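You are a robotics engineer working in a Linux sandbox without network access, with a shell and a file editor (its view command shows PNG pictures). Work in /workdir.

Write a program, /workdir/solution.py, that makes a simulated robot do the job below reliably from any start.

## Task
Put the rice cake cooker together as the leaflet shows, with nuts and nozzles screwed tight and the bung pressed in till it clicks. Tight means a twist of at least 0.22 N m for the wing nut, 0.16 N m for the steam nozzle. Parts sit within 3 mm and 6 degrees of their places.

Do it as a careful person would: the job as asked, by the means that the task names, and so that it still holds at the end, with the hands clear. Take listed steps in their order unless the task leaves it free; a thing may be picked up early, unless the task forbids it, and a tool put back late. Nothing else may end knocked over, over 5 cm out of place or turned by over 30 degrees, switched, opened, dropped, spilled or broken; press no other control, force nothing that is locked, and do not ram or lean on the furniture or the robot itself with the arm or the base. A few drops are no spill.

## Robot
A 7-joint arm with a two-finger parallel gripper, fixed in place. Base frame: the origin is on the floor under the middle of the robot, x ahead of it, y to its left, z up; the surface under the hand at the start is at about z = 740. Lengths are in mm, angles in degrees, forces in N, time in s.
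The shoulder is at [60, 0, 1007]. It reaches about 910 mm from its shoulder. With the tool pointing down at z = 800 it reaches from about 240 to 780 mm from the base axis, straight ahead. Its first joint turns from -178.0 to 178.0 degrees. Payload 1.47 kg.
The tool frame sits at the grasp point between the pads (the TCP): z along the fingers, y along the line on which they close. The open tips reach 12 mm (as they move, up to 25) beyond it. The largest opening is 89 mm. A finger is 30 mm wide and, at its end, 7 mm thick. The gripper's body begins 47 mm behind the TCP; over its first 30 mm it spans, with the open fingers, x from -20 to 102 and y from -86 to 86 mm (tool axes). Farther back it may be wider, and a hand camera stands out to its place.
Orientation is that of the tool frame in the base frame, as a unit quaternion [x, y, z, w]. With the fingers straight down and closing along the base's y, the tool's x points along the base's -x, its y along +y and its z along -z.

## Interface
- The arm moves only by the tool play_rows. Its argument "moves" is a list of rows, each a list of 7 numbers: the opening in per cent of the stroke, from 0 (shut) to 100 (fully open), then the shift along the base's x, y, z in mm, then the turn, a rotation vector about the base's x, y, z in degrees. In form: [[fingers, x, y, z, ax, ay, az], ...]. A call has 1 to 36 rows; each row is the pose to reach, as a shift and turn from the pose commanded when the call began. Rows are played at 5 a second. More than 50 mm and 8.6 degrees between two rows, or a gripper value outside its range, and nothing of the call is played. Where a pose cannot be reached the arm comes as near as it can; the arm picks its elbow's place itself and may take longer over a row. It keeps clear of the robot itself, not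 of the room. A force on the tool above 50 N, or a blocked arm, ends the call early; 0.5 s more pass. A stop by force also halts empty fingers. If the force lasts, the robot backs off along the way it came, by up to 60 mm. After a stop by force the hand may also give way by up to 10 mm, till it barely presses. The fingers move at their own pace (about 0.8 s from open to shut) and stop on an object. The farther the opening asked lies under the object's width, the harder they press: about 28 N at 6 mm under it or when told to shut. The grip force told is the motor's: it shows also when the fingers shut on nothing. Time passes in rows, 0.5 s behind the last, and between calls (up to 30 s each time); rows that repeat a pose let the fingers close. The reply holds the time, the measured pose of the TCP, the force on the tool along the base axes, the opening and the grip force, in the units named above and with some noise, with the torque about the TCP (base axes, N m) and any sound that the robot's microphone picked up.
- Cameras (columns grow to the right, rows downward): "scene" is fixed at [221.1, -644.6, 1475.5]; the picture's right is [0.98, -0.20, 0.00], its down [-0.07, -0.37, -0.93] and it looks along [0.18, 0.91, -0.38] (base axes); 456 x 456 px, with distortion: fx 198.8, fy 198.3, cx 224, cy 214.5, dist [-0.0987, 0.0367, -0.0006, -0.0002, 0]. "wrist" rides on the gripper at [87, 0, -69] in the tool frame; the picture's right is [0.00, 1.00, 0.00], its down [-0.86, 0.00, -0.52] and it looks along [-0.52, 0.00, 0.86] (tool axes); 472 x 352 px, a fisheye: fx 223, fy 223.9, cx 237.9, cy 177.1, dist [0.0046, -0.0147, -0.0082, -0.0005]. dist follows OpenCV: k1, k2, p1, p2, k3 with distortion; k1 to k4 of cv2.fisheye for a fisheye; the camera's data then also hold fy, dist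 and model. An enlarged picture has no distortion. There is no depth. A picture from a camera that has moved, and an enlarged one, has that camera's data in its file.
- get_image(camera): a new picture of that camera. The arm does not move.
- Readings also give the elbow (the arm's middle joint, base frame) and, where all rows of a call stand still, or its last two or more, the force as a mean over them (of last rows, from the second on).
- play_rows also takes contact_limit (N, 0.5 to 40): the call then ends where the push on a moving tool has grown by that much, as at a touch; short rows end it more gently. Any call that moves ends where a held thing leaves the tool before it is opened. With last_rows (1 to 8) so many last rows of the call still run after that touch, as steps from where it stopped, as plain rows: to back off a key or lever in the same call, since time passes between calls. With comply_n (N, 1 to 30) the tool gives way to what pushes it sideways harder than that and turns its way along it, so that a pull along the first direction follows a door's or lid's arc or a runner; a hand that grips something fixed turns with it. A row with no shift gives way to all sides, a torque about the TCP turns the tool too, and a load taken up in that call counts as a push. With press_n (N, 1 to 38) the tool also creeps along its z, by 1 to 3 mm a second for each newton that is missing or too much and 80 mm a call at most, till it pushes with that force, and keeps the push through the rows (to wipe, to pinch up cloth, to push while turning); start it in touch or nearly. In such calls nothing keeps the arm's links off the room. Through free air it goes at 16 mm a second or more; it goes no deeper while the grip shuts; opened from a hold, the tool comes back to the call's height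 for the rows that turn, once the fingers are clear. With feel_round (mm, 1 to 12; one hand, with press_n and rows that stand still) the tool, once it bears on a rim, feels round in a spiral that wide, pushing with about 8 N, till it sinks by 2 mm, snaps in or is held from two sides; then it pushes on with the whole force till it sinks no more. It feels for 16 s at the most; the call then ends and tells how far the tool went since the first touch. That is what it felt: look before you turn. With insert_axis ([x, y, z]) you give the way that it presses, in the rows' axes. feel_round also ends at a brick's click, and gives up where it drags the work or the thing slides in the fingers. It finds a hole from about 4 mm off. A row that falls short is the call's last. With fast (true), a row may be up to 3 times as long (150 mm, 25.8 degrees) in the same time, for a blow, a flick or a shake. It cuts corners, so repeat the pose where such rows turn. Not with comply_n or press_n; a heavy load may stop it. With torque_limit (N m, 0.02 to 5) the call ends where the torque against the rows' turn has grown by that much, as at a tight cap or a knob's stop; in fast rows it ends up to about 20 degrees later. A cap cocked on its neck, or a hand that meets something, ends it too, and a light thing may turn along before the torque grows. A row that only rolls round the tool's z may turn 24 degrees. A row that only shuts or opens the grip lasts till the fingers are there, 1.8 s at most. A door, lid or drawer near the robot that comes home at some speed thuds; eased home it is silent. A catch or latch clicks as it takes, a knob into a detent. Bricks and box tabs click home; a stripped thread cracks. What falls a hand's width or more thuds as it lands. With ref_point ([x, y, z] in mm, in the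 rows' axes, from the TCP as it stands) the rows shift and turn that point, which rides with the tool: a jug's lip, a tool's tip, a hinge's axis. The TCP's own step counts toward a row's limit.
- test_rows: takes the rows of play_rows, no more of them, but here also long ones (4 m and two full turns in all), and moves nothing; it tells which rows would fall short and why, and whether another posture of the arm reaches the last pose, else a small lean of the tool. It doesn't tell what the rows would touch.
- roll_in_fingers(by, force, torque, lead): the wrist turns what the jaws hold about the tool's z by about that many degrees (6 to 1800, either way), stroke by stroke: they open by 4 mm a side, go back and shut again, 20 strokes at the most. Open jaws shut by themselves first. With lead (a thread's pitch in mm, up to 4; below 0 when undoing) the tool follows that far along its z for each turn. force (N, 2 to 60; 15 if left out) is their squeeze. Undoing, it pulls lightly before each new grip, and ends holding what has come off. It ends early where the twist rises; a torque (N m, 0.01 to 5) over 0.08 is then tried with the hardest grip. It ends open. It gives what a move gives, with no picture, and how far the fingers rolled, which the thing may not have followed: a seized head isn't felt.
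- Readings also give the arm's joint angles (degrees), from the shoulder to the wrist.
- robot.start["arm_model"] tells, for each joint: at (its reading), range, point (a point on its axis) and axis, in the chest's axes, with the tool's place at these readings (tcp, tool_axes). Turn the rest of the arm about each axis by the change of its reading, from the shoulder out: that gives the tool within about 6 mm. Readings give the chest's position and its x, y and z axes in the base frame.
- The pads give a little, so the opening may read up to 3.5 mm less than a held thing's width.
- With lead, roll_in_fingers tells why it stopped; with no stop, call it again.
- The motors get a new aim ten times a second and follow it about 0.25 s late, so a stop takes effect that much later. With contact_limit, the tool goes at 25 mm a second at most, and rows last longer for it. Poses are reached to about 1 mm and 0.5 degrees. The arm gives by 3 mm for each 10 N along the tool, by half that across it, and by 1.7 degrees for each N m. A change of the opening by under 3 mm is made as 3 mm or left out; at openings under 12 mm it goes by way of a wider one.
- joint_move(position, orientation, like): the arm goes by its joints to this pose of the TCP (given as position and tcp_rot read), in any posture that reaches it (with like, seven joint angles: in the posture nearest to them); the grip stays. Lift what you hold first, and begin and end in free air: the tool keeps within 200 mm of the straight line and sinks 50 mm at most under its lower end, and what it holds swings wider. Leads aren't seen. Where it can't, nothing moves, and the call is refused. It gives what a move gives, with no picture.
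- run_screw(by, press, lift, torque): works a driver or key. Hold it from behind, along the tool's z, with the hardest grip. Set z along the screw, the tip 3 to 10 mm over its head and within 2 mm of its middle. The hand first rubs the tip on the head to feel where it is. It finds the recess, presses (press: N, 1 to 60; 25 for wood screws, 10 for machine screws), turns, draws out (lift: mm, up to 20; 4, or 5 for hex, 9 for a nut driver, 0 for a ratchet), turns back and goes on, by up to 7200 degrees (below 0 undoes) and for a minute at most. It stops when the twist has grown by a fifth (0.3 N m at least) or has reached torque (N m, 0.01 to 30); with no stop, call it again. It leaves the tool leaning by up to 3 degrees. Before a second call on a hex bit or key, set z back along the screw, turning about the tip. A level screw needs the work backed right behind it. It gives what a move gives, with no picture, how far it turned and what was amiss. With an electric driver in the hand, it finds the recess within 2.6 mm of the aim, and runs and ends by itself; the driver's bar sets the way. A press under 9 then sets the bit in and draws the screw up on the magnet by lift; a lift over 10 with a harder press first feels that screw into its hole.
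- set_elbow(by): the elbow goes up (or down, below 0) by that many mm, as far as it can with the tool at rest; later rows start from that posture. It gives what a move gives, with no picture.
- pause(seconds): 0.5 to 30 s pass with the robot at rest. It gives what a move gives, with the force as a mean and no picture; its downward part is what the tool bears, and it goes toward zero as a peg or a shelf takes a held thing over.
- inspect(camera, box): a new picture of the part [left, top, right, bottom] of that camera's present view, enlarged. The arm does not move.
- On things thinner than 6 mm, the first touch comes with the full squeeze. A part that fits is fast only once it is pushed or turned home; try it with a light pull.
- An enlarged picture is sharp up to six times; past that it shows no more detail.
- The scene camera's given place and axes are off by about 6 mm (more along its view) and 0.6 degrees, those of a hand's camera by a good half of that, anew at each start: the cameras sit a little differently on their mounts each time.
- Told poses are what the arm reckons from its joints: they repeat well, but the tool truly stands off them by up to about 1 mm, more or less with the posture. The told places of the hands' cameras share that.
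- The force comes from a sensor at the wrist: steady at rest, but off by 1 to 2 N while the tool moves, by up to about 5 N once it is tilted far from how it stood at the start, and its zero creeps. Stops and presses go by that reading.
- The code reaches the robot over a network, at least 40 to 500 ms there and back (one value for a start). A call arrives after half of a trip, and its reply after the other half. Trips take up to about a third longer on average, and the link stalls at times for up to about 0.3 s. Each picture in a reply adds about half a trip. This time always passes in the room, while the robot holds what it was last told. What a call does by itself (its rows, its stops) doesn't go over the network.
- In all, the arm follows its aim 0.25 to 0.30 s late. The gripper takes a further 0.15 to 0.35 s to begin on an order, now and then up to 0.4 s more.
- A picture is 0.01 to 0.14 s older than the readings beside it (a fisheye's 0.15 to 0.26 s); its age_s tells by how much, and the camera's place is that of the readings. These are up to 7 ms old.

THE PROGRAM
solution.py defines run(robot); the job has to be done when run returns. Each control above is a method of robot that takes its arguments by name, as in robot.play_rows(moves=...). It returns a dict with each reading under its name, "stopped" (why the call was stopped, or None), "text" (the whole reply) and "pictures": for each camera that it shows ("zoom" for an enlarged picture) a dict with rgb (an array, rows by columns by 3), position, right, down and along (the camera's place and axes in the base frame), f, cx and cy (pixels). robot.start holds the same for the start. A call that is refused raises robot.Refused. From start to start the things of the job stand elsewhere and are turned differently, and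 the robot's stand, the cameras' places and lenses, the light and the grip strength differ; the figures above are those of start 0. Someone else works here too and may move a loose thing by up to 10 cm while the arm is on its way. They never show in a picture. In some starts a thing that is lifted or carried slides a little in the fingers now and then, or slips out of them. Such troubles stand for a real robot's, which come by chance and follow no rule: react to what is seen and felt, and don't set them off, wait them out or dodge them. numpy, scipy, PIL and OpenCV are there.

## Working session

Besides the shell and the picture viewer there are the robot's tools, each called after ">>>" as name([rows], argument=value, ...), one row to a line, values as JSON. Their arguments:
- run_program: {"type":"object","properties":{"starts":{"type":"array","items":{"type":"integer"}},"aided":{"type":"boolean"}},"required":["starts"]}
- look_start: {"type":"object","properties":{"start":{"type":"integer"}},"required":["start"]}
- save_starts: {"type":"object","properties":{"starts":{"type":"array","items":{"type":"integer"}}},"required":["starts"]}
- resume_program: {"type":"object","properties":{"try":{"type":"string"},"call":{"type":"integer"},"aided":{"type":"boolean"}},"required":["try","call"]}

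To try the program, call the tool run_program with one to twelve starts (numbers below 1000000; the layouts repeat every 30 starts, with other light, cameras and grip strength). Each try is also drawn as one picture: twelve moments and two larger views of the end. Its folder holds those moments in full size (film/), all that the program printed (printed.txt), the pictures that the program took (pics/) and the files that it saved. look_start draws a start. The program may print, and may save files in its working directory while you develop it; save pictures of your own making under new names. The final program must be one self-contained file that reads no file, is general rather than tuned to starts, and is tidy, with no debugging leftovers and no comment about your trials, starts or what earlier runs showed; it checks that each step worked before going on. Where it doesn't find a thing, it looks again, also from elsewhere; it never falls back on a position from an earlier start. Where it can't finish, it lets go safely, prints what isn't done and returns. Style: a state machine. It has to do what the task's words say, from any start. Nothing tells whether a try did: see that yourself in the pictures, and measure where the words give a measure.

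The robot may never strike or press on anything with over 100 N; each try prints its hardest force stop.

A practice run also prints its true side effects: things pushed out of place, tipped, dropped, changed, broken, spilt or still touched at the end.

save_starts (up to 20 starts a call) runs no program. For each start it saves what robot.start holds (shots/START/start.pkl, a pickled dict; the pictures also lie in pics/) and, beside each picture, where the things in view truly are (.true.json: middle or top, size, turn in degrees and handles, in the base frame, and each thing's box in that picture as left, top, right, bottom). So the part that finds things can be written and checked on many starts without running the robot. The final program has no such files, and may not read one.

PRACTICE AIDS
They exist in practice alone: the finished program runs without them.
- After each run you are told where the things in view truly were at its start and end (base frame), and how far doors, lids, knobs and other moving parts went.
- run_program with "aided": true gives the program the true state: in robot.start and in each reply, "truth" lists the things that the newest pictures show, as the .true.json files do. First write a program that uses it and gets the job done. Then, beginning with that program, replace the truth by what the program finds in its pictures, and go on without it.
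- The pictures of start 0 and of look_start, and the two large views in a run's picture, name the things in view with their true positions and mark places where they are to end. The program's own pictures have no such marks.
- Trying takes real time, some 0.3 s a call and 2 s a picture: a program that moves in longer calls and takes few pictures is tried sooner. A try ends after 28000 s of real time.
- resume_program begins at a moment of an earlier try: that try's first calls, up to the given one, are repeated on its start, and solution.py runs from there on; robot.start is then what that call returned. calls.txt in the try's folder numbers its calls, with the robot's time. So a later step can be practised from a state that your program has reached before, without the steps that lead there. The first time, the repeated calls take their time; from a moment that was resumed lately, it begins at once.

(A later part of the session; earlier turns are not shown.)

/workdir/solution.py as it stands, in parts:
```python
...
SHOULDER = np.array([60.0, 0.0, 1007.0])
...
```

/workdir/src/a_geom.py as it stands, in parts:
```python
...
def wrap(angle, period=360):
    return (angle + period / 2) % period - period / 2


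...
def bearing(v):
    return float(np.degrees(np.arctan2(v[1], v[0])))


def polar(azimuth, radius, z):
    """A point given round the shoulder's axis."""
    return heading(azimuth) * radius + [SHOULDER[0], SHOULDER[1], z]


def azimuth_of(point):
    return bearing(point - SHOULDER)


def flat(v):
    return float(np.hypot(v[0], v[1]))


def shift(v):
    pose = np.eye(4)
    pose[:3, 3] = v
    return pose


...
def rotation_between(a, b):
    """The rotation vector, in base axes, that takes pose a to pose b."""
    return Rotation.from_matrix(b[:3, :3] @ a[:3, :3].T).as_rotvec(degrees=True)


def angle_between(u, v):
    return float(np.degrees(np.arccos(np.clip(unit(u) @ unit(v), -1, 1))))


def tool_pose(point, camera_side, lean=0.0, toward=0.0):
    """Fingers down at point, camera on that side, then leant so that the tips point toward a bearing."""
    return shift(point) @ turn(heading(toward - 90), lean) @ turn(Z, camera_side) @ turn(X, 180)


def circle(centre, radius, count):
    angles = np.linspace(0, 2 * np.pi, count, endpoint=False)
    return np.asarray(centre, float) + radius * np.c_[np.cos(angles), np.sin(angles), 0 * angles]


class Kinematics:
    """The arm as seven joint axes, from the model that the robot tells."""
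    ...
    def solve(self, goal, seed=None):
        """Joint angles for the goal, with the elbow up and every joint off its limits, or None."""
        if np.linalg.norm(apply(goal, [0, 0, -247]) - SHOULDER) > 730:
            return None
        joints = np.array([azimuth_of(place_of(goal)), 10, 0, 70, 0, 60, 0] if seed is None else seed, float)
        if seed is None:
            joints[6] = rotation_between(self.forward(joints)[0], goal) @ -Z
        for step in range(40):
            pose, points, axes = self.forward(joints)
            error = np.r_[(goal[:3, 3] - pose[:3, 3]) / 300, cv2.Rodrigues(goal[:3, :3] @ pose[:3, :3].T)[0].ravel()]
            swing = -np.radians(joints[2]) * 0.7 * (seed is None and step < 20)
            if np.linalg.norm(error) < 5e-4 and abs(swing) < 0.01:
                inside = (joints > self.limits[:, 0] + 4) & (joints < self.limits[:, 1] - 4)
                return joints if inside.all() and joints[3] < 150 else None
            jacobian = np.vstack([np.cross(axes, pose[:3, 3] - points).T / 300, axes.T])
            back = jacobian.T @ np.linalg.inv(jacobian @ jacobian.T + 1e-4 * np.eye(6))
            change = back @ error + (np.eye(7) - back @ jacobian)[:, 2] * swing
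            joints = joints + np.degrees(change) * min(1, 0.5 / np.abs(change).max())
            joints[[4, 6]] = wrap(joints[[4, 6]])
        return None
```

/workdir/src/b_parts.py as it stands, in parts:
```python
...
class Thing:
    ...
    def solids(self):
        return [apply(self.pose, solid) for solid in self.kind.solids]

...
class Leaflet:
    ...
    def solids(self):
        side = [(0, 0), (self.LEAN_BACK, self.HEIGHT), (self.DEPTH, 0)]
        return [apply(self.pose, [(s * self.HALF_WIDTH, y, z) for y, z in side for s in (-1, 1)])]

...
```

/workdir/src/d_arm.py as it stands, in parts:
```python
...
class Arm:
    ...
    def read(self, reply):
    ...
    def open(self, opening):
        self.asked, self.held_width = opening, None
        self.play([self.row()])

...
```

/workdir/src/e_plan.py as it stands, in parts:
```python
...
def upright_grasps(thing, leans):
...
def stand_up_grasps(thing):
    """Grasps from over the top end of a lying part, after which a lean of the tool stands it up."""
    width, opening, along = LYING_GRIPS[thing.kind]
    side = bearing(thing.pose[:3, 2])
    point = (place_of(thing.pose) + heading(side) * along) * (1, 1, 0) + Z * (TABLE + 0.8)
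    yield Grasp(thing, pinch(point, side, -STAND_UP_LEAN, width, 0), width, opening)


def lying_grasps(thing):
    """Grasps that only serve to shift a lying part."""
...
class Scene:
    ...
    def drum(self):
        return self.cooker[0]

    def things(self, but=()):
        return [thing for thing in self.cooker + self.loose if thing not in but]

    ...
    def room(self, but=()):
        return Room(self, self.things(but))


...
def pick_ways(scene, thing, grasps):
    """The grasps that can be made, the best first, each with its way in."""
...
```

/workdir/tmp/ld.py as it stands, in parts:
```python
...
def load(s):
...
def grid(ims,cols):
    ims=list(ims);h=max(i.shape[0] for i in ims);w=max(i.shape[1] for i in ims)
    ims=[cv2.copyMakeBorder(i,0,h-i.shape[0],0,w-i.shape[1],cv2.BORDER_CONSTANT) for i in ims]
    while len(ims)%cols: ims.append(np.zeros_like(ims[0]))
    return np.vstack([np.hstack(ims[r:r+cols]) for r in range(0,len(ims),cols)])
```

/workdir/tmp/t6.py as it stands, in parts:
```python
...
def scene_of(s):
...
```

```bash
cd /workdir; head -12 runs/027_start0/calls.txt | cut -c1-250; python3 - <<'E'
import pickle
d=pickle.load(open('runs/028_start0/log.pkl','rb'))
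l=d['log'][0]
print({k:(v if k!='truth' else v[:2]) for k,v in l['reply'].items()})
print(d['start'].keys()); print(d['start']['text'][:1500])
E
cat > tmp/p1.py <<'E'
exec(open('/workdir/tmp/t6.py').read().split("if __name__=='__main__':\n  for s in map(int,sys.argv[1:]): scene_of")[0])
for s in map(int,sys.argv[1:]):
    sc=scene_of(s);t0=time.time();out=[]
    for t in sc.loose:
        r=flat(t.middle-SHOULDER)
        if t.tilt>45:
            w=pick_ways(sc,t,stand_up_grasps(t))
            if not w:
                w2=pick_ways(sc,t,lying_grasps(t))
                rel=wrap(bearing(t.pose[:3,2])-azimuth_of(t.middle))
                g=next(stand_up_grasps(t));tool=t.pose@g.on_part
                out.append(f'{t.kind.name[-4:]} L r{r:.0f} rel{rel:.0f} NO-STANDUP(ik {sc.kinematics.solve(tool) is not None} gap {sc.room([t]).gap(tool,g.opening):.0f}) shift:{len(w2)}')
        else:
            w=pick_ways(sc,t,upright_grasps(t,(0,)))
            if not w:
                w=pick_ways(sc,t,upright_grasps(t,(12,-12,24,-24,36)))
                out.append(f'{t.kind.name[-4:]} U r{r:.0f} lean:{[round(angle_between(g.on_part[:3,2],-Z)) for g,_ in w[:3]]}')
    print(s,'drum r%.0f'%flat(sc.drum.middle-SHOULDER),out,'%.1fs'%(time.time()-t0))
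E
python3 tmp/p1.py $(seq 0 19)
```

```text
1 3.8 s joint_move
2 5.1 s play_rows
3 6.6 s play_rows
4 8.8 s play_rows
5 9.9 s play_rows
6 11.8 s play_rows
7 12.9 s play_rows
8 14.7 s play_rows
9 15.8 s play_rows
10 17.5 s play_rows
11 18.6 s play_rows
12 20.3 s play_rows
{'stopped': None, 'taken': '', 'truth': [{'name': 'cooker drum', 'centre': [530.0, 440.0, 800.0], 'size': [246.0, 220.0, 119.0], 'yaw': -41.0, 'tilt': 0, 'foot_top_z': [740.0, 859.0]}, {'name': 'splash plate', 'centre': [775.0, 261.0, 786.0], 'size': [130.0, 130.0, 93.0], 'yaw': 54.0, 'tilt': 0, 'foot_top_z': [740.0, 833.0]}]}
dict_keys(['stopped', 'text', 'time', 'position', 'tcp_rot', 'contact_force', 'moment', 'gripper_width', 'grip_force', 'joint angles', 'elbow', 'chest position', 'chest axes', 'truth', 'arm_model'])
time: 0.0
position: [442.9, 272.0, 1118.3]
tcp_rot: [-0.001, 1.0, 0.0, 0.0]
contact_force: [0.0, 0.0, 0.0]
moment: [0.0, 0.0, 0.0]
gripper_width: 88.8
grip_force: 0.0
joint angles: [34.5, -0.8, 0.9, 93.0, 0.0, 87.8, -144.7]
elbow: [98.9, 27.9, 1300.9]
chest position: [0.1, 0.0, 1006.9]
chest axes: [[1.0, -0.0002, 0.0], [0.0002, 1.0, 0.0], [0.0, 0.0, 1.0]]
0 drum r645 ['late U r759 lean:[12, 12, 12]', 'lid U r794 lean:[24, 24, 24]', ' nut L r486 rel-171 NO-STANDUP(ik True gap -6) shift:0'] 2.5s
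1 drum r448 ['zzle L r262 rel55 NO-STANDUP(ik False gap 0) shift:0', 'zzle L r259 rel32 NO-STANDUP(ik False gap 8) shift:3', 'zzle L r318 rel84 NO-STANDUP(ik False gap 5) shift:3', ' nut L r429 rel97 NO-STANDUP(ik True gap -7) shift:6', ' nut L r279 rel-110 NO-STANDUP(ik False gap 2) shift:0'] 2.6s
2 drum r566 ['lid U r824 lean:[36, 36, 36]', 'tube U r720 lean:[12, 12, 12]', 'zzle L r384 rel-155 NO-STANDUP(ik False gap 28) shift:1', 'zzle L r584 rel-68 NO-STANDUP(ik True gap -3) shift:6', 'bung U r715 lean:[12, 12, 12]'] 4.3s
3 drum r561 ['zzle L r379 rel67 NO-STANDUP(ik True gap -2) shift:9'] 2.0s
4 drum r425 ['zzle L r381 rel152 NO-STANDUP(ik False gap 39) shift:7', ' nut L r231 rel-119 NO-STANDUP(ik False gap 14) shift:0', ' nut L r291 rel170 NO-STANDUP(ik False gap 22) shift:1'] 2.3s
5 drum r493 ['lid U r713 lean:[12, 12, 12]', 'zzle L r349 rel-95 NO-STANDUP(ik False gap -12) shift:0', 'zzle L r524 rel60 NO-STANDUP(ik True gap -9) shift:0', 'zzle L r478 rel106 NO-STANDUP(ik True gap -8) shift:0', ' nut L r315 rel-144 NO-STANDUP(ik False gap 31) shift:2'] 3.6s
6 drum r587 ['lid U r764 lean:[12, 12, 12]', 'zzle L r342 rel-91 NO-STANDUP(ik False gap 28) shift:6', 'zzle L r518 rel-106 NO-STANDUP(ik True gap -2) shift:3', ' nut L r497 rel-84 NO-STANDUP(ik True gap -2) shift:5'] 2.8s
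7 drum r446 ['zzle L r440 rel-86 NO-STANDUP(ik True gap -11) shift:2', 'zzle L r613 rel-149 NO-STANDUP(ik True gap -15) shift:3', 'zzle L r407 rel25 NO-STANDUP(ik True gap -3) shift:1', 'bung U r754 lean:[12, 12, 12]', ' nut L r303 rel162 NO-STANDUP(ik False gap 21) shift:0'] 3.0s
8 drum r542 ['lid U r732 lean:[12, 12, 12]', 'zzle L r372 rel120 NO-STANDUP(ik False gap 19) shift:5', ' nut L r474 rel-32 NO-STANDUP(ik True gap -9) shift:7'] 3.4s
9 drum r528 ['lid U r785 lean:[24, 24, 24]', 'tube U r699 lean:[12, 12, 12]', 'zzle L r374 rel11 NO-STANDUP(ik True gap -8) shift:0', ' nut L r604 rel-164 NO-STANDUP(ik True gap -13) shift:2'] 3.7s
10 drum r585 ['late U r722 lean:[12, 12, 12]', 'lid U r752 lean:[12, 12, 12]', 'zzle L r452 rel-38 NO-STANDUP(ik True gap -9) shift:7', 'zzle L r360 rel148 NO-STANDUP(ik False gap 54) shift:7'] 3.5s
11 drum r501 ['zzle L r320 rel-147 NO-STANDUP(ik False gap 31) shift:0', 'zzle L r687 rel36 NO-STANDUP(ik False gap 0) shift:5', 'bung U r791 lean:[24, 24, 24]', ' nut L r521 rel108 NO-STANDUP(ik True gap -21) shift:8'] 2.8s
12 drum r447 ['tube U r347 lean:[12, 12, 12]', 'zzle L r268 rel18 NO-STANDUP(ik False gap 22) shift:1', 'zzle L r278 rel32 NO-STANDUP(ik False gap -22) shift:0', 'zzle L r318 rel-121 NO-STANDUP(ik False gap 25) shift:0', ' nut L r377 rel-164 NO-STANDUP(ik False gap -14) shift:0'] 3.9s
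13 drum r500 ['zzle L r308 rel-134 NO-STANDUP(ik False gap 6) shift:0', 'zzle L r329 rel-174 NO-STANDUP(ik False gap 3) shift:0', 'zzle L r311 rel-118 NO-STANDUP(ik False gap 23) shift:3', ' nut L r356 rel-107 NO-STANDUP(ik False gap 8) shift:5'] 2.6s
14 drum r593 ['late U r728 lean:[12, 12, 12]', 'lid U r728 lean:[12, 12, 12]', 'tube U r719 lean:[12, 12, 12]', 'zzle L r540 rel-50 NO-STANDUP(ik True gap -9) shift:1', 'zzle L r443 rel73 NO-STANDUP(ik True gap -13) shift:5', ' nut L r429 rel16 NO-STANDUP(ik True gap -25) shift:4'] 5.4s
15 drum r442 ['zzle L r433 rel-9 NO-STANDUP(ik True gap -0) shift:0', 'zzle L r275 rel-117 NO-STANDUP(ik False gap 46) shift:0', ' nut L r296 rel-118 NO-STANDUP(ik False gap -10) shift:2', ' nut L r380 rel-105 NO-STANDUP(ik True gap -0) shift:0'] 2.1s
16 drum r498 ['zzle L r450 rel39 NO-STANDUP(ik True gap -2) shift:0', 'zzle L r557 rel-110 NO-STANDUP(ik True gap -1) shift:2', 'zzle L r347 rel87 NO-STANDUP(ik False gap -11) shift:1', 'bung U r733 lean:[12, 12, 12]', ' nut L r555 rel-42 NO-STANDUP(ik True gap -7) shift:0', ' nut L r360 rel-88 NO-STANDUP(ik True gap -7) shift:1'] 2.8s
17 drum r615 ['bung U r751 lean:[12, 12, 12]', ' nut L r519 rel-28 NO-STANDUP(ik True gap -7) shift:0', ' nut L r355 rel-149 NO-STANDUP(ik False gap 38) shift:4'] 2.7s
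18 drum r379 ['zzle L r343 rel-122 NO-STANDUP(ik False gap 22) shift:4', ' nut L r229 rel-36 NO-STANDUP(ik False gap -43) shift:0', ' nut L r211 rel-72 NO-STANDUP(ik False gap 19) shift:0'] 2.9s
19 drum r588 ['lid U r841 lean:[36, 36, 36]', 'tube U r721 lean:[12, 12, 12]', 'zzle L r439 rel-15 NO-STANDUP(ik True gap -46) shift:0', ' nut L r644 rel-49 NO-STANDUP(ik True gap -3) shift:0'] 3.2s
```

```bash
cd /workdir; cat > tmp/top.py <<'E'
exec(open('/workdir/tmp/t6.py').read().split("if __name__=='__main__':\n  for s in map(int,sys.argv[1:]): scene_of")[0])
def draw(sc,label='',k=0.42):
    im=np.full((int(1500*k),int(1150*k),3),255,np.uint8)
    P=lambda p:np.round(np.c_[(np.atleast_2d(p)[:,0]+200)*k,(900-np.atleast_2d(p)[:,1])*k]).astype(np.int32)
    c=cv2.convexHull(cv2.findNonZero(sc.top))[:,0]*TABLE_GRID.cell+TABLE_GRID.corner
    cv2.fillConvexPoly(im,P(c),(200,225,240))
    for r in(200,300,400,500,600,700): cv2.circle(im,tuple(P(SHOULDER)[0]),int(r*k),(190,190,190),1)
    col={DRUM:(90,90,90),LID:(170,170,170),PLATE:(170,150,150),RING:(120,120,255),TUBE:(160,0,160),NUT:(255,0,0),NOZZLE:(0,130,200),BUNG:(0,160,0)}
    for s in sc.leaflet.solids(): cv2.polylines(im,[cv2.convexHull(P(s))],True,(0,0,0))
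    for t in sc.things():
        for s in t.solids(): cv2.fillConvexPoly(im,cv2.convexHull(P(s)),col[t.kind])
        if t.tilt>45: cv2.line(im,*map(tuple,P([t.middle,t.middle+t.pose[:3,2]*55])),col[t.kind],1)
    cv2.putText(im,label,(5,20),0,.7,(0,0,0),2)
    return im
if __name__=='__main__':
    cv2.imwrite('/workdir/tmp/a.png',grid([draw(scene_of(s),str(s)) for s in map(int,sys.argv[1:])],4))
E
python3 tmp/top.py 0 1 4 5 7 9 12 13; cp tmp/a.png tmp/b.png; python3 tmp/top.py 11 15 16 17 18 19 14 2
```

```text
(no output)
```

View /workdir/tmp/b.png

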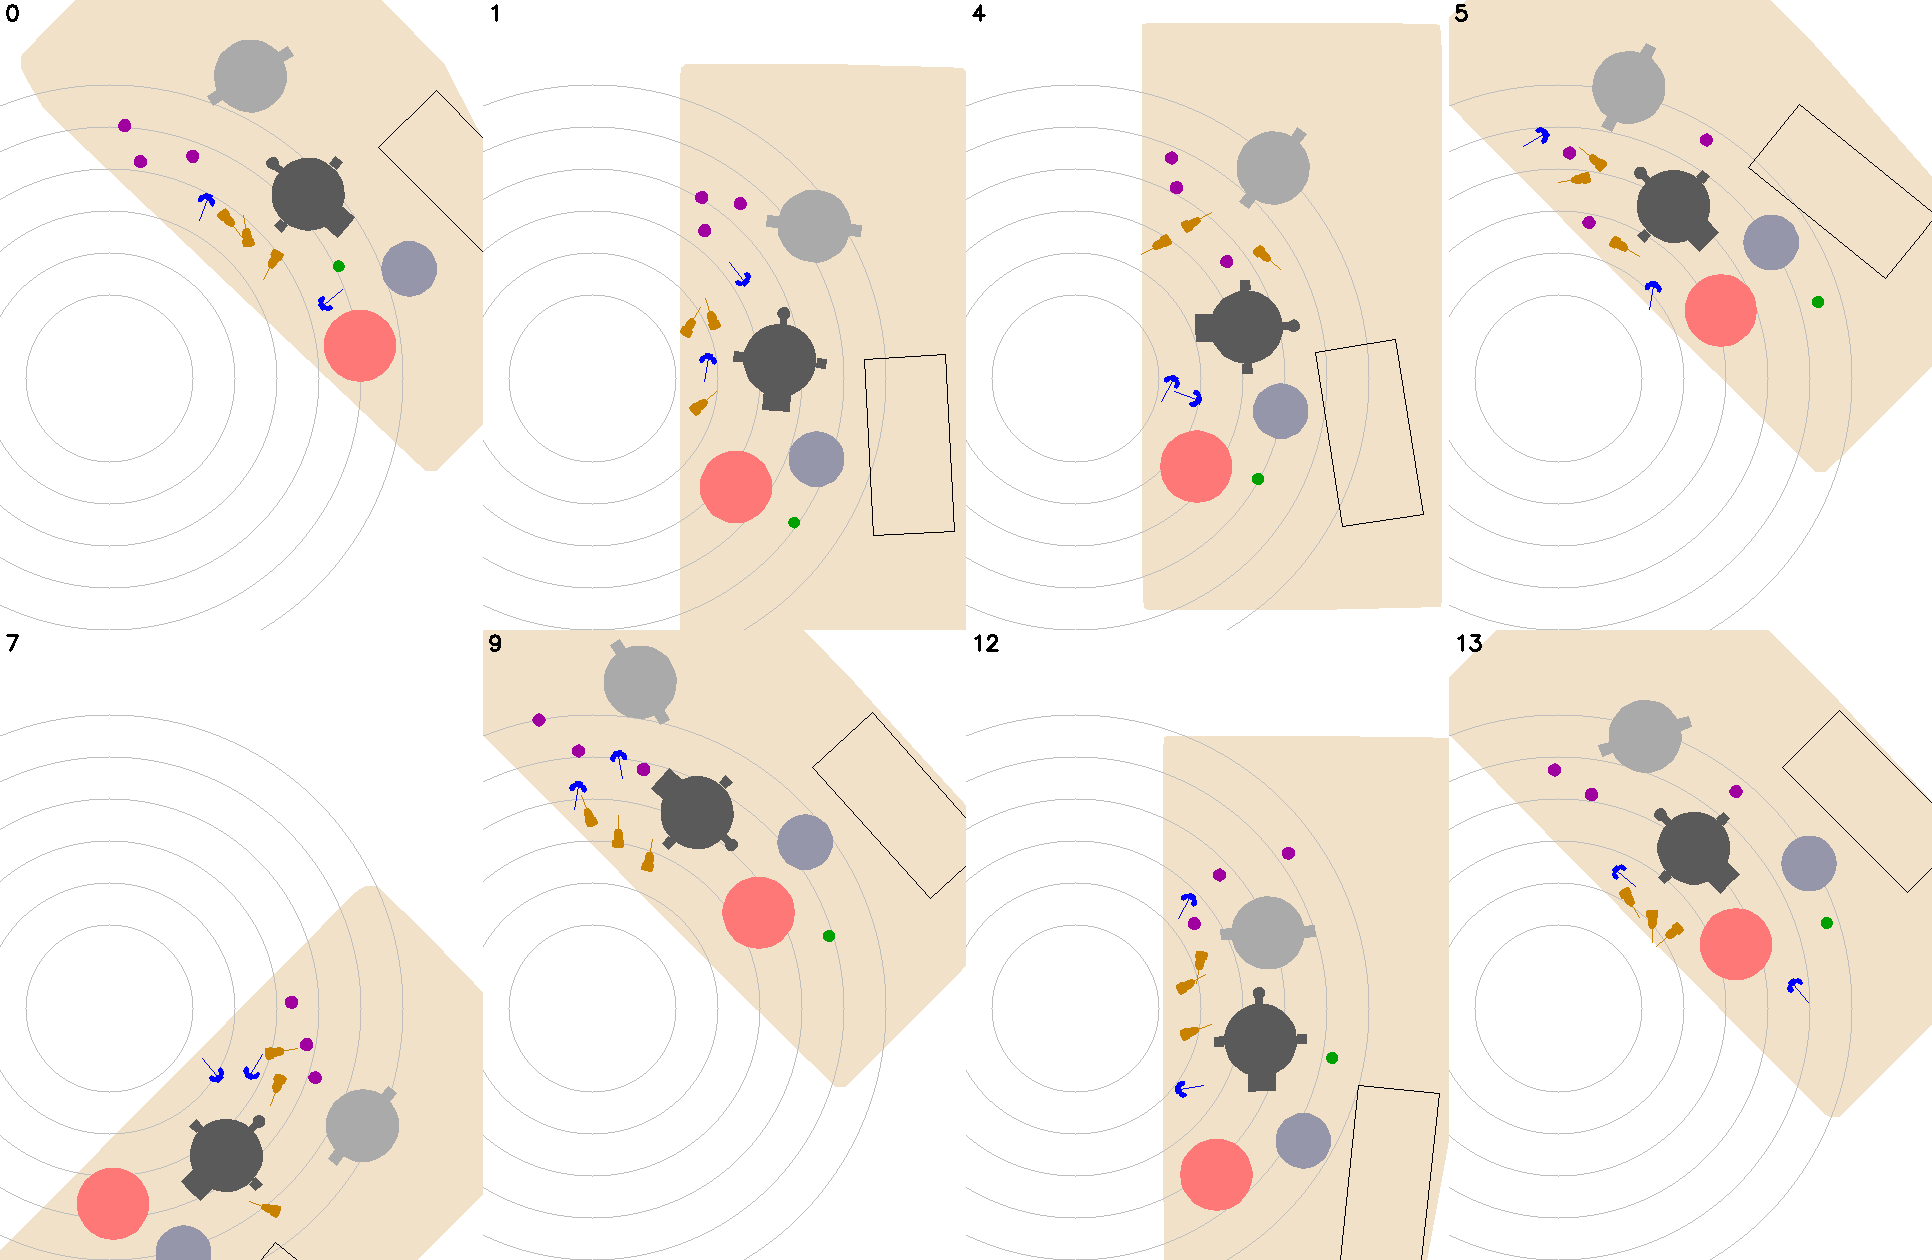

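View /workdir/tmp/a.png

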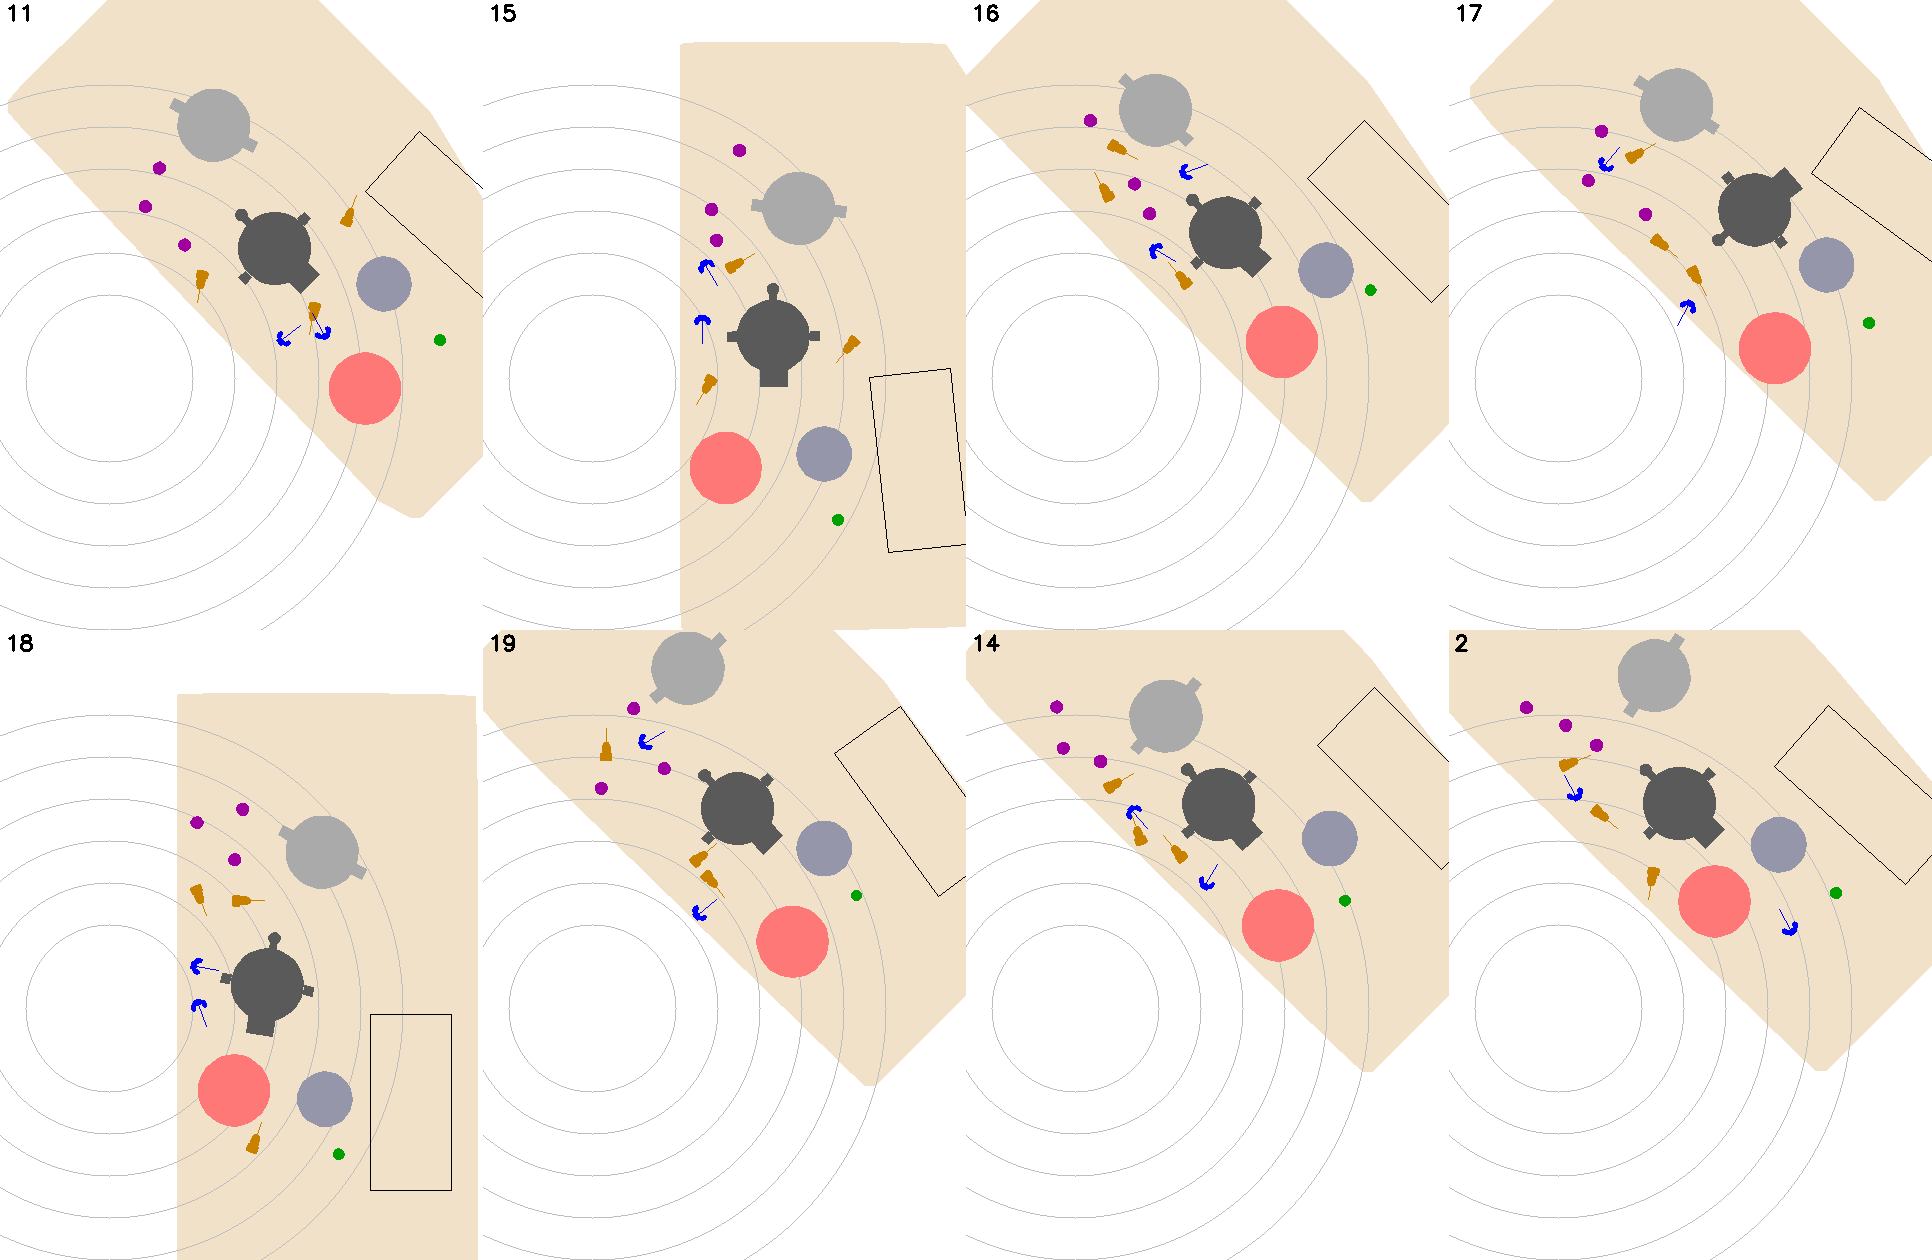

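```bash
cd /workdir; cat > dev/c2.py <<'E'

import pickle
def run(robot):
    kin=Kinematics(robot.start); out=[]
    T=tool_pose(polar(0,380,960),0)
    r=robot.joint_move(position=T[:3,3].tolist(),orientation=Rotation.from_matrix(T[:3,:3]).as_quat().tolist(),like=kin.solve(T).tolist())
    T=shift(r['position']);T[:3,:3]=Rotation.from_quat(r['tcp_rot']).as_matrix()
    for z in (765,850):
      for rad in (190,220,250,280,320,360):
        for side,lean in ((0,0),(90,0),(165,0),(0,15),(0,30),(0,-18),(90,-18),(130,-18),(165,-18),(165,18),(90,18)):
            G=tool_pose(polar(0,rad,z),side,lean,side)
            row=[100,*(G[:3,3]-T[:3,3]),*rotation_between(T,G)]
            r=robot.test_rows(moves=[[float(x) for x in row]])
            out.append((z,rad,side,lean,G,{k:v for k,v in r.items() if k!='pictures'}))
    pickle.dump(out,open('out.pkl','wb'))
E
cat src/a_geom.py dev/c2.py > solution.py
```

```text
(no output)
```

>>> run_program(starts=[18])

```text
start 18: the program ran to its end; ended at 14 s after 133 calls; force stops 0; side effects: none; picture: runs/031_start18/film.png
truly, at the start (base frame, mm): cooker drum middle [435.0, 59.0, 800.0], turned -99.0 degrees; splash plate middle [571.0, -217.0, 786.0], turned 152.0 degrees; sealing ring middle [355.0, -195.0, 744.0], turned -90.0 degrees; cooker lid middle [567.0, 372.0, 755.0], turned 62.0 degrees; bamboo tube middle [359.0, 353.0, 795.0], turned 68.0 degrees; bamboo tube middle [375.0, 473.0, 795.0], turned 157.0 degrees; bamboo tube middle [266.0, 443.0, 795.0], turned -176.0 degrees; wing nut middle [265.0, 100.0, 748.0], turned 86.0 degrees; wing nut middle [270.0, 10.0, 748.0], turned 19.0 degrees; steam nozzle middle [373.0, 256.0, 751.0], turned 1.0 degrees; steam nozzle middle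 [270.0, 272.0, 751.0], turned -124.0 degrees; steam nozzle middle [403.0, -321.0, 751.0], turned 70.0 degrees; filler bung middle [604.0, -347.0, 755.0], turned 155.0 degrees
truly, at the end (base frame, mm): cooker drum middle [435.0, 59.0, 800.0], turned -99.0 degrees; splash plate middle [571.0, -217.0, 786.0], turned 152.0 degrees; sealing ring middle [355.0, -195.0, 744.0], turned -90.0 degrees; cooker lid middle [567.0, 372.0, 755.0], turned 62.0 degrees; bamboo tube middle [359.0, 353.0, 795.0], turned 68.0 degrees; bamboo tube middle [375.0, 473.0, 795.0], turned 157.0 degrees; bamboo tube middle [266.0, 443.0, 795.0], turned -176.0 degrees; wing nut middle [265.0, 100.0, 748.0], turned 86.0 degrees; wing nut middle [270.0, 10.0, 748.0], turned 19.0 degrees; steam nozzle middle [373.0, 256.0, 751.0], turned 1.0 degrees; steam nozzle middle [270.0, 272.0, 751.0], turned -124.0 degrees; steam nozzle middle [403.0, -321.0, 751.0], turned 70.0 degrees; filler bung middle [604.0, -347.0, 755.0], turned 155.0 degrees; cooker leaflet middle [777.0, -222.0, 873.0], turned -88.0 degrees
```

```bash
cd /workdir; python3 - <<'E'
import pickle
exec(open('src/a_geom.py').read().replace('joints[3] < 150','True').replace('if inside.all() and True else None',''))
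kin=Kinematics(pickle.load(open('shots/18/start.pkl','rb')))
out=pickle.load(open('runs/031_start18/out.pkl','rb'))
print(out[0][5])
for z,rad,side,lean,G,r in out:
    q=kin.solve(G)
    print(z,rad,side,lean,None if q is None else np.round(q).astype(int).tolist(),r['text'].replace('\n',' ')[:170] if 'every' not in r['text'] else 'ok')
E
```

```text
{'stopped': None, 'text': 'every row is in reach', 'every row is in reach': ''}
765 190 0 0 [0, -31, 0, 185, 0, 26, 0] ok
765 190 90 0 [0, -31, 0, 185, 0, 26, -90] ok
765 190 165 0 [0, -31, 0, 185, 0, 26, -165] ok
765 190 0 15 [0, -52, 0, 199, 0, 18, 0] would fall short: row 1 (row 1: joint 4 at its end (1 is at the shoulder); short by 57.0 mm and 4.0 degrees; another posture of the arm reaches the last pose)
765 190 0 30 [0, -51, 0, 210, 0, -9, 0] would fall short: row 1 (row 1: joint 4 at its end (1 is at the shoulder); short by 90.0 mm and 10.0 degrees; no clear posture reaches the last pose from here; it does wi
765 190 0 -18 [0, -13, 0, 169, 0, 42, 0] ok
765 190 90 -18 [11, -25, 1, 181, -33, 33, -48] ok
765 190 130 -18 [4, -38, 1, 191, -41, 22, -87] would fall short: row 1 (row 1: the arm would meet the robot's body; short by 28.0 mm and 13.0 degrees; another posture of the arm reaches the last pose)
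765 190 165 -18 [3, -67, 1, 203, -11, 27, -152] would fall short: row 1 (row 1: the arm would meet the robot's body; short by 59.0 mm and 36.0 degrees; no clear posture reaches the last pose from here; it does with the
765 190 165 18 [-2, -14, -1, 170, 5, 42, -173] ok
765 190 90 18 [-11, -25, -1, 181, 33, 33, -132] ok
765 220 0 0 [0, -21, 0, 179, 0, 22, 0] ok
765 220 90 0 [0, -21, 0, 179, 0, 22, -90] ok
765 220 165 0 [0, -21, 0, 179, 0, 22, -165] ok
765 220 0 15 [0, -27, 0, 191, 0, 1, 0] would fall short: row 1 (row 1: joint 4 at its end (1 is at the shoulder); short by 21.0 mm and 1.0 degrees; another posture of the arm reaches the last pose)
765 220 0 30 [0, -83, 0, 212, 0, 21, 0] would fall short: row 1 (row 1: the arm would meet the robot's body; short by 71.0 mm and 8.0 degrees; no clear posture reaches the last pose from here; it does with the 
765 220 0 -18 [0, -7, 0, 163, 0, 42, 0] ok
765 220 90 -18 [9, -17, 1, 175, -36, 31, -48] ok
765 220 130 -18 [-1, -24, 1, 183, -55, 16, -78] ok
765 220 165 -18 [-15, -26, 11, 192, -26, -4, -143] would fall short: row 1 (row 1: the arm would meet the robot's body; short by 30.0 mm and 20.0 degrees; another posture of the arm reaches the last pose)
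765 220 165 18 [-2, -8, -1, 164, 6, 42, -172] ok
765 220 90 18 [-9, -17, -1, 175, 36, 31, -132] ok
765 250 0 0 [0, -14, 0, 173, 0, 21, 0] ok
765 250 90 0 [0, -14, 0, 173, 0, 21, -90] ok
765 250 165 0 [0, -14, 0, 173, 0, 21, -165] ok
765 250 0 15 [0, -17, 0, 185, 0, -3, 0] ok
765 250 0 30 [0, 8, 0, 190, 0, -48, 0] ok
765 250 0 -18 [0, -2, 0, 158, 0, 43, 0] ok
765 250 90 -18 [7, -11, 1, 169, -38, 30, -48] ok
765 250 130 -18 [-2, -16, 1, 176, -61, 15, -73] ok
765 250 165 -18 [-21, -17, 24, 186, -11, -8, -151] ok
765 250 165 18 [-2, -3, -1, 158, 6, 42, -172] ok
765 250 90 18 [-7, -11, -1, 169, 38, 30, -132] ok
765 280 0 0 [0, -8, 0, 167, 0, 21, 0] ok
765 280 90 0 [0, -8, 0, 167, 0, 21, -90] ok
765 280 165 0 [0, -8, 0, 167, 0, 21, -165] ok
765 280 0 15 [0, -10, 0, 179, 0, -4, 0] ok
765 280 0 30 [0, 7, 0, 185, 0, -42, 0] ok
765 280 0 -18 [0, 2, 0, 152, 0, 44, 0] ok
765 280 90 -18 [7, -5, 1, 163, -38, 30, -48] ok
765 280 130 -18 [-2, -9, 1, 170, -62, 15, -72] ok
765 280 165 -18 [-25, -10, 36, 180, 13, -8, -167] ok
765 280 165 18 [-2, 2, -1, 152, 6, 43, -172] ok
765 280 90 18 [-7, -5, -1, 163, 38, 30, -132] ok
765 320 0 0 [0, -1, 0, 160, 0, 22, 0] ok
765 320 90 0 [0, -1, 0, 160, 0, 22, -90] ok
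765 320 165 0 [0, -1, 0, 160, 0, 22, -165] ok
765 320 0 15 [0, -3, 0, 171, 0, -3, 0] ok
765 320 0 30 [0, 8, 0, 179, 0, -37, 0] ok
765 320 0 -18 [0, 8, 0, 144, 0, 46, 0] ok
765 320 90 -18 [6, 1, 1, 156, -37, 31, -50] ok
765 320 130 -18 [-2, -3, 1, 163, -60, 16, -73] ok
765 320 165 -18 [-67, -7, 68, 172, -14, -7, -149] ok
765 320 165 18 [-2, 8, -1, 144, 6, 46, -172] ok
765 320 90 18 [-6, 1, -1, 156, 37, 31, -130] ok
765 360 0 0 [0, 5, 0, 152, 0, 24, 0] ok
765 360 90 0 [0, 5, 0, 152, 0, 24, -90] ok
765 360 165 0 [0, 5, 0, 152, 0, 24, -165] ok
765 360 0 15 [0, 2, 0, 164, 0, -1, 0] ok
765 360 0 30 [0, 10, 0, 171, 0, -32, 0] ok
765 360 0 -18 [0, 14, 0, 135, 0, 49, 0] ok
765 360 90 -18 [5, 7, 1, 148, -36, 32, -52] ok
765 360 130 -18 [-1, 3, 1, 156, -56, 16, -77] ok
765 360 165 -18 [-10, 4, -1, 157, -73, 1, -103] ok
765 360 165 18 [-2, 14, 0, 136, 5, 48, -171] ok
765 360 90 18 [-5, 7, -1, 148, 36, 32, -128] ok
850 190 0 0 [0, -57, 0, 179, 0, 59, 0] ok
850 190 90 0 [0, -57, 0, 179, 0, 59, -90] ok
850 190 165 0 [0, -57, 0, 179, 0, 59, -165] ok
850 190 0 15 [0, -95, 0, 192, 0, 68, 0] would fall short: row 1 (row 1: joint 4 at its end (1 is at the shoulder); short by 18.0 mm and 1.0 degrees; another posture of the arm reaches the last pose)
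850 190 0 30 None would fall short: row 1 (row 1: joint 2, 4 at its end (1 is at the shoulder); short by 55.0 mm and 8.0 degrees; no clear posture reaches the last pose from here; it does 
850 190 0 -18 [0, -32, 0, 165, 0, 65, 0] ok
850 190 90 -18 [18, -50, 1, 176, -19, 61, -61] ok
850 190 130 -18 [18, -75, 1, 187, -18, 63, -104] ok
850 190 165 -18 [8, -105, 1, 194, -6, 74, -156] would fall short: row 1 (row 1: joint 2, 4 at its end (1 is at the shoulder); short by 21.0 mm and 14.0 degrees; another posture of the arm reaches the last pose)
850 190 165 18 [-3, -32, -1, 165, 3, 65, -171] ok
850 190 90 18 [-18, -51, -1, 176, 19, 61, -119] ok
850 220 0 0 [0, -45, 0, 174, 0, 51, 0] ok
850 220 90 0 [0, -45, 0, 174, 0, 51, -90] ok
850 220 165 0 [0, -45, 0, 174, 0, 51, -165] ok
850 220 0 15 [0, -70, 0, 187, 0, 48, 0] ok
850 220 0 30 None would fall short: row 1 (row 1: joint 2, 4 at its end (1 is at the shoulder); short by 38.0 mm and 6.0 degrees; another posture of the arm reaches the last pose)
850 220 0 -18 [0, -24, 0, 159, 0, 63, 0] ok
850 220 90 -18 [15, -40, 1, 172, -21, 55, -62] ok
850 220 130 -18 [13, -58, 1, 182, -20, 49, -104] ok
850 220 165 -18 [5, -75, 1, 189, -7, 49, -156] would fall short: row 1 (row 1: joint 2, 4 at its end (1 is at the shoulder); short by 4.0 mm and 2.0 degrees; another posture of the arm reaches the last pose)
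850 220 165 18 [-3, -25, -1, 160, 4, 63, -170] ok
850 220 90 18 [-15, -40, -1, 172, 21, 55, -118] ok
850 250 0 0 [0, -36, 0, 169, 0, 47, 0] ok
850 250 90 0 [0, -36, 0, 169, 0, 47, -90] ok
850 250 165 0 [0, -36, 0, 169, 0, 47, -165] ok
850 250 0 15 [0, -53, 0, 182, 0, 35, 0] ok
850 250 0 30 [0, -81, 0, 197, 0, 34, 0] would fall short: row 1 (row 1: joint 4 at its end (1 is at the shoulder); short by 22.0 mm and 4.0 degrees; another posture of the arm reaches the last pose)
850 250 0 -18 [0, -18, 0, 154, 0, 62, 0] ok
850 250 90 -18 [12, -32, 1, 167, -22, 51, -62] ok
850 250 130 -18 [9, -45, 1, 177, -23, 41, -103] ok
850 250 165 -18 [3, -55, 1, 184, -9, 34, -155] ok
850 250 165 18 [-2, -18, -1, 154, 4, 61, -170] ok
850 250 90 18 [-12, -32, -1, 167, 22, 51, -118] ok
850 280 0 0 [0, -27, 0, 164, 0, 44, 0] ok
850 280 90 0 [0, -27, 0, 164, 0, 44, -90] ok
850 280 165 0 [0, -27, 0, 164, 0, 44, -165] ok
850 280 0 15 [0, -40, 0, 177, 0, 28, 0] ok
850 280 0 30 [0, -50, 0, 189, 0, 11, 0] would fall short: row 1 (row 1: joint 4 at its end (1 is at the shoulder); short by 25.0 mm and 5.0 degrees; another posture of the arm reaches the last pose)
850 280 0 -18 [0, -12, 0, 148, 0, 61, 0] ok
850 280 90 -18 [11, -24, 1, 162, -23, 49, -62] ok
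850 280 130 -18 [7, -35, 1, 172, -26, 36, -102] ok
850 280 165 -18 [1, -42, 1, 179, -11, 26, -154] ok
850 280 165 18 [-2, -12, -1, 149, 4, 61, -170] ok
850 280 90 18 [-11, -24, -1, 162, 23, 49, -118] ok
850 320 0 0 [0, -18, 0, 157, 0, 41, 0] ok
850 320 90 0 [0, -18, 0, 157, 0, 41, -90] ok
850 320 165 0 [0, -18, 0, 157, 0, 41, -165] ok
850 320 0 15 [0, -28, 0, 170, 0, 23, 0] ok
850 320 0 30 [0, -31, 0, 181, 0, 0, 0] ok
850 320 0 -18 [0, -4, 0, 140, 0, 62, 0] ok
850 320 90 -18 [9, -15, 1, 154, -24, 47, -63] ok
850 320 130 -18 [5, -24, 1, 165, -28, 32, -101] ok
850 320 165 -18 [0, -28, 1, 171, -13, 20, -153] ok
850 320 165 18 [-2, -4, -1, 141, 4, 61, -170] ok
850 320 90 18 [-9, -15, -1, 154, 24, 47, -117] ok
850 360 0 0 [0, -10, 0, 149, 0, 41, 0] ok
850 360 90 0 [0, -10, 0, 149, 0, 41, -90] ok
850 360 165 0 [0, -10, 0, 149, 0, 41, -165] ok
850 360 0 15 [0, -18, 0, 162, 0, 21, 0] ok
850 360 0 30 [0, -19, 0, 174, 0, -4, 0] ok
850 360 0 -18 [0, 3, 0, 132, 0, 63, 0] ok
850 360 90 -18 [8, -8, 1, 147, -25, 46, -63] ok
850 360 130 -18 [4, -15, 1, 157, -29, 30, -101] ok
850 360 165 -18 [0, -18, 1, 164, -15, 18, -151] ok
850 360 165 18 [-2, 3, 0, 133, 4, 62, -170] ok
850 360 90 18 [-8, -8, -1, 147, 25, 46, -117] ok
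```

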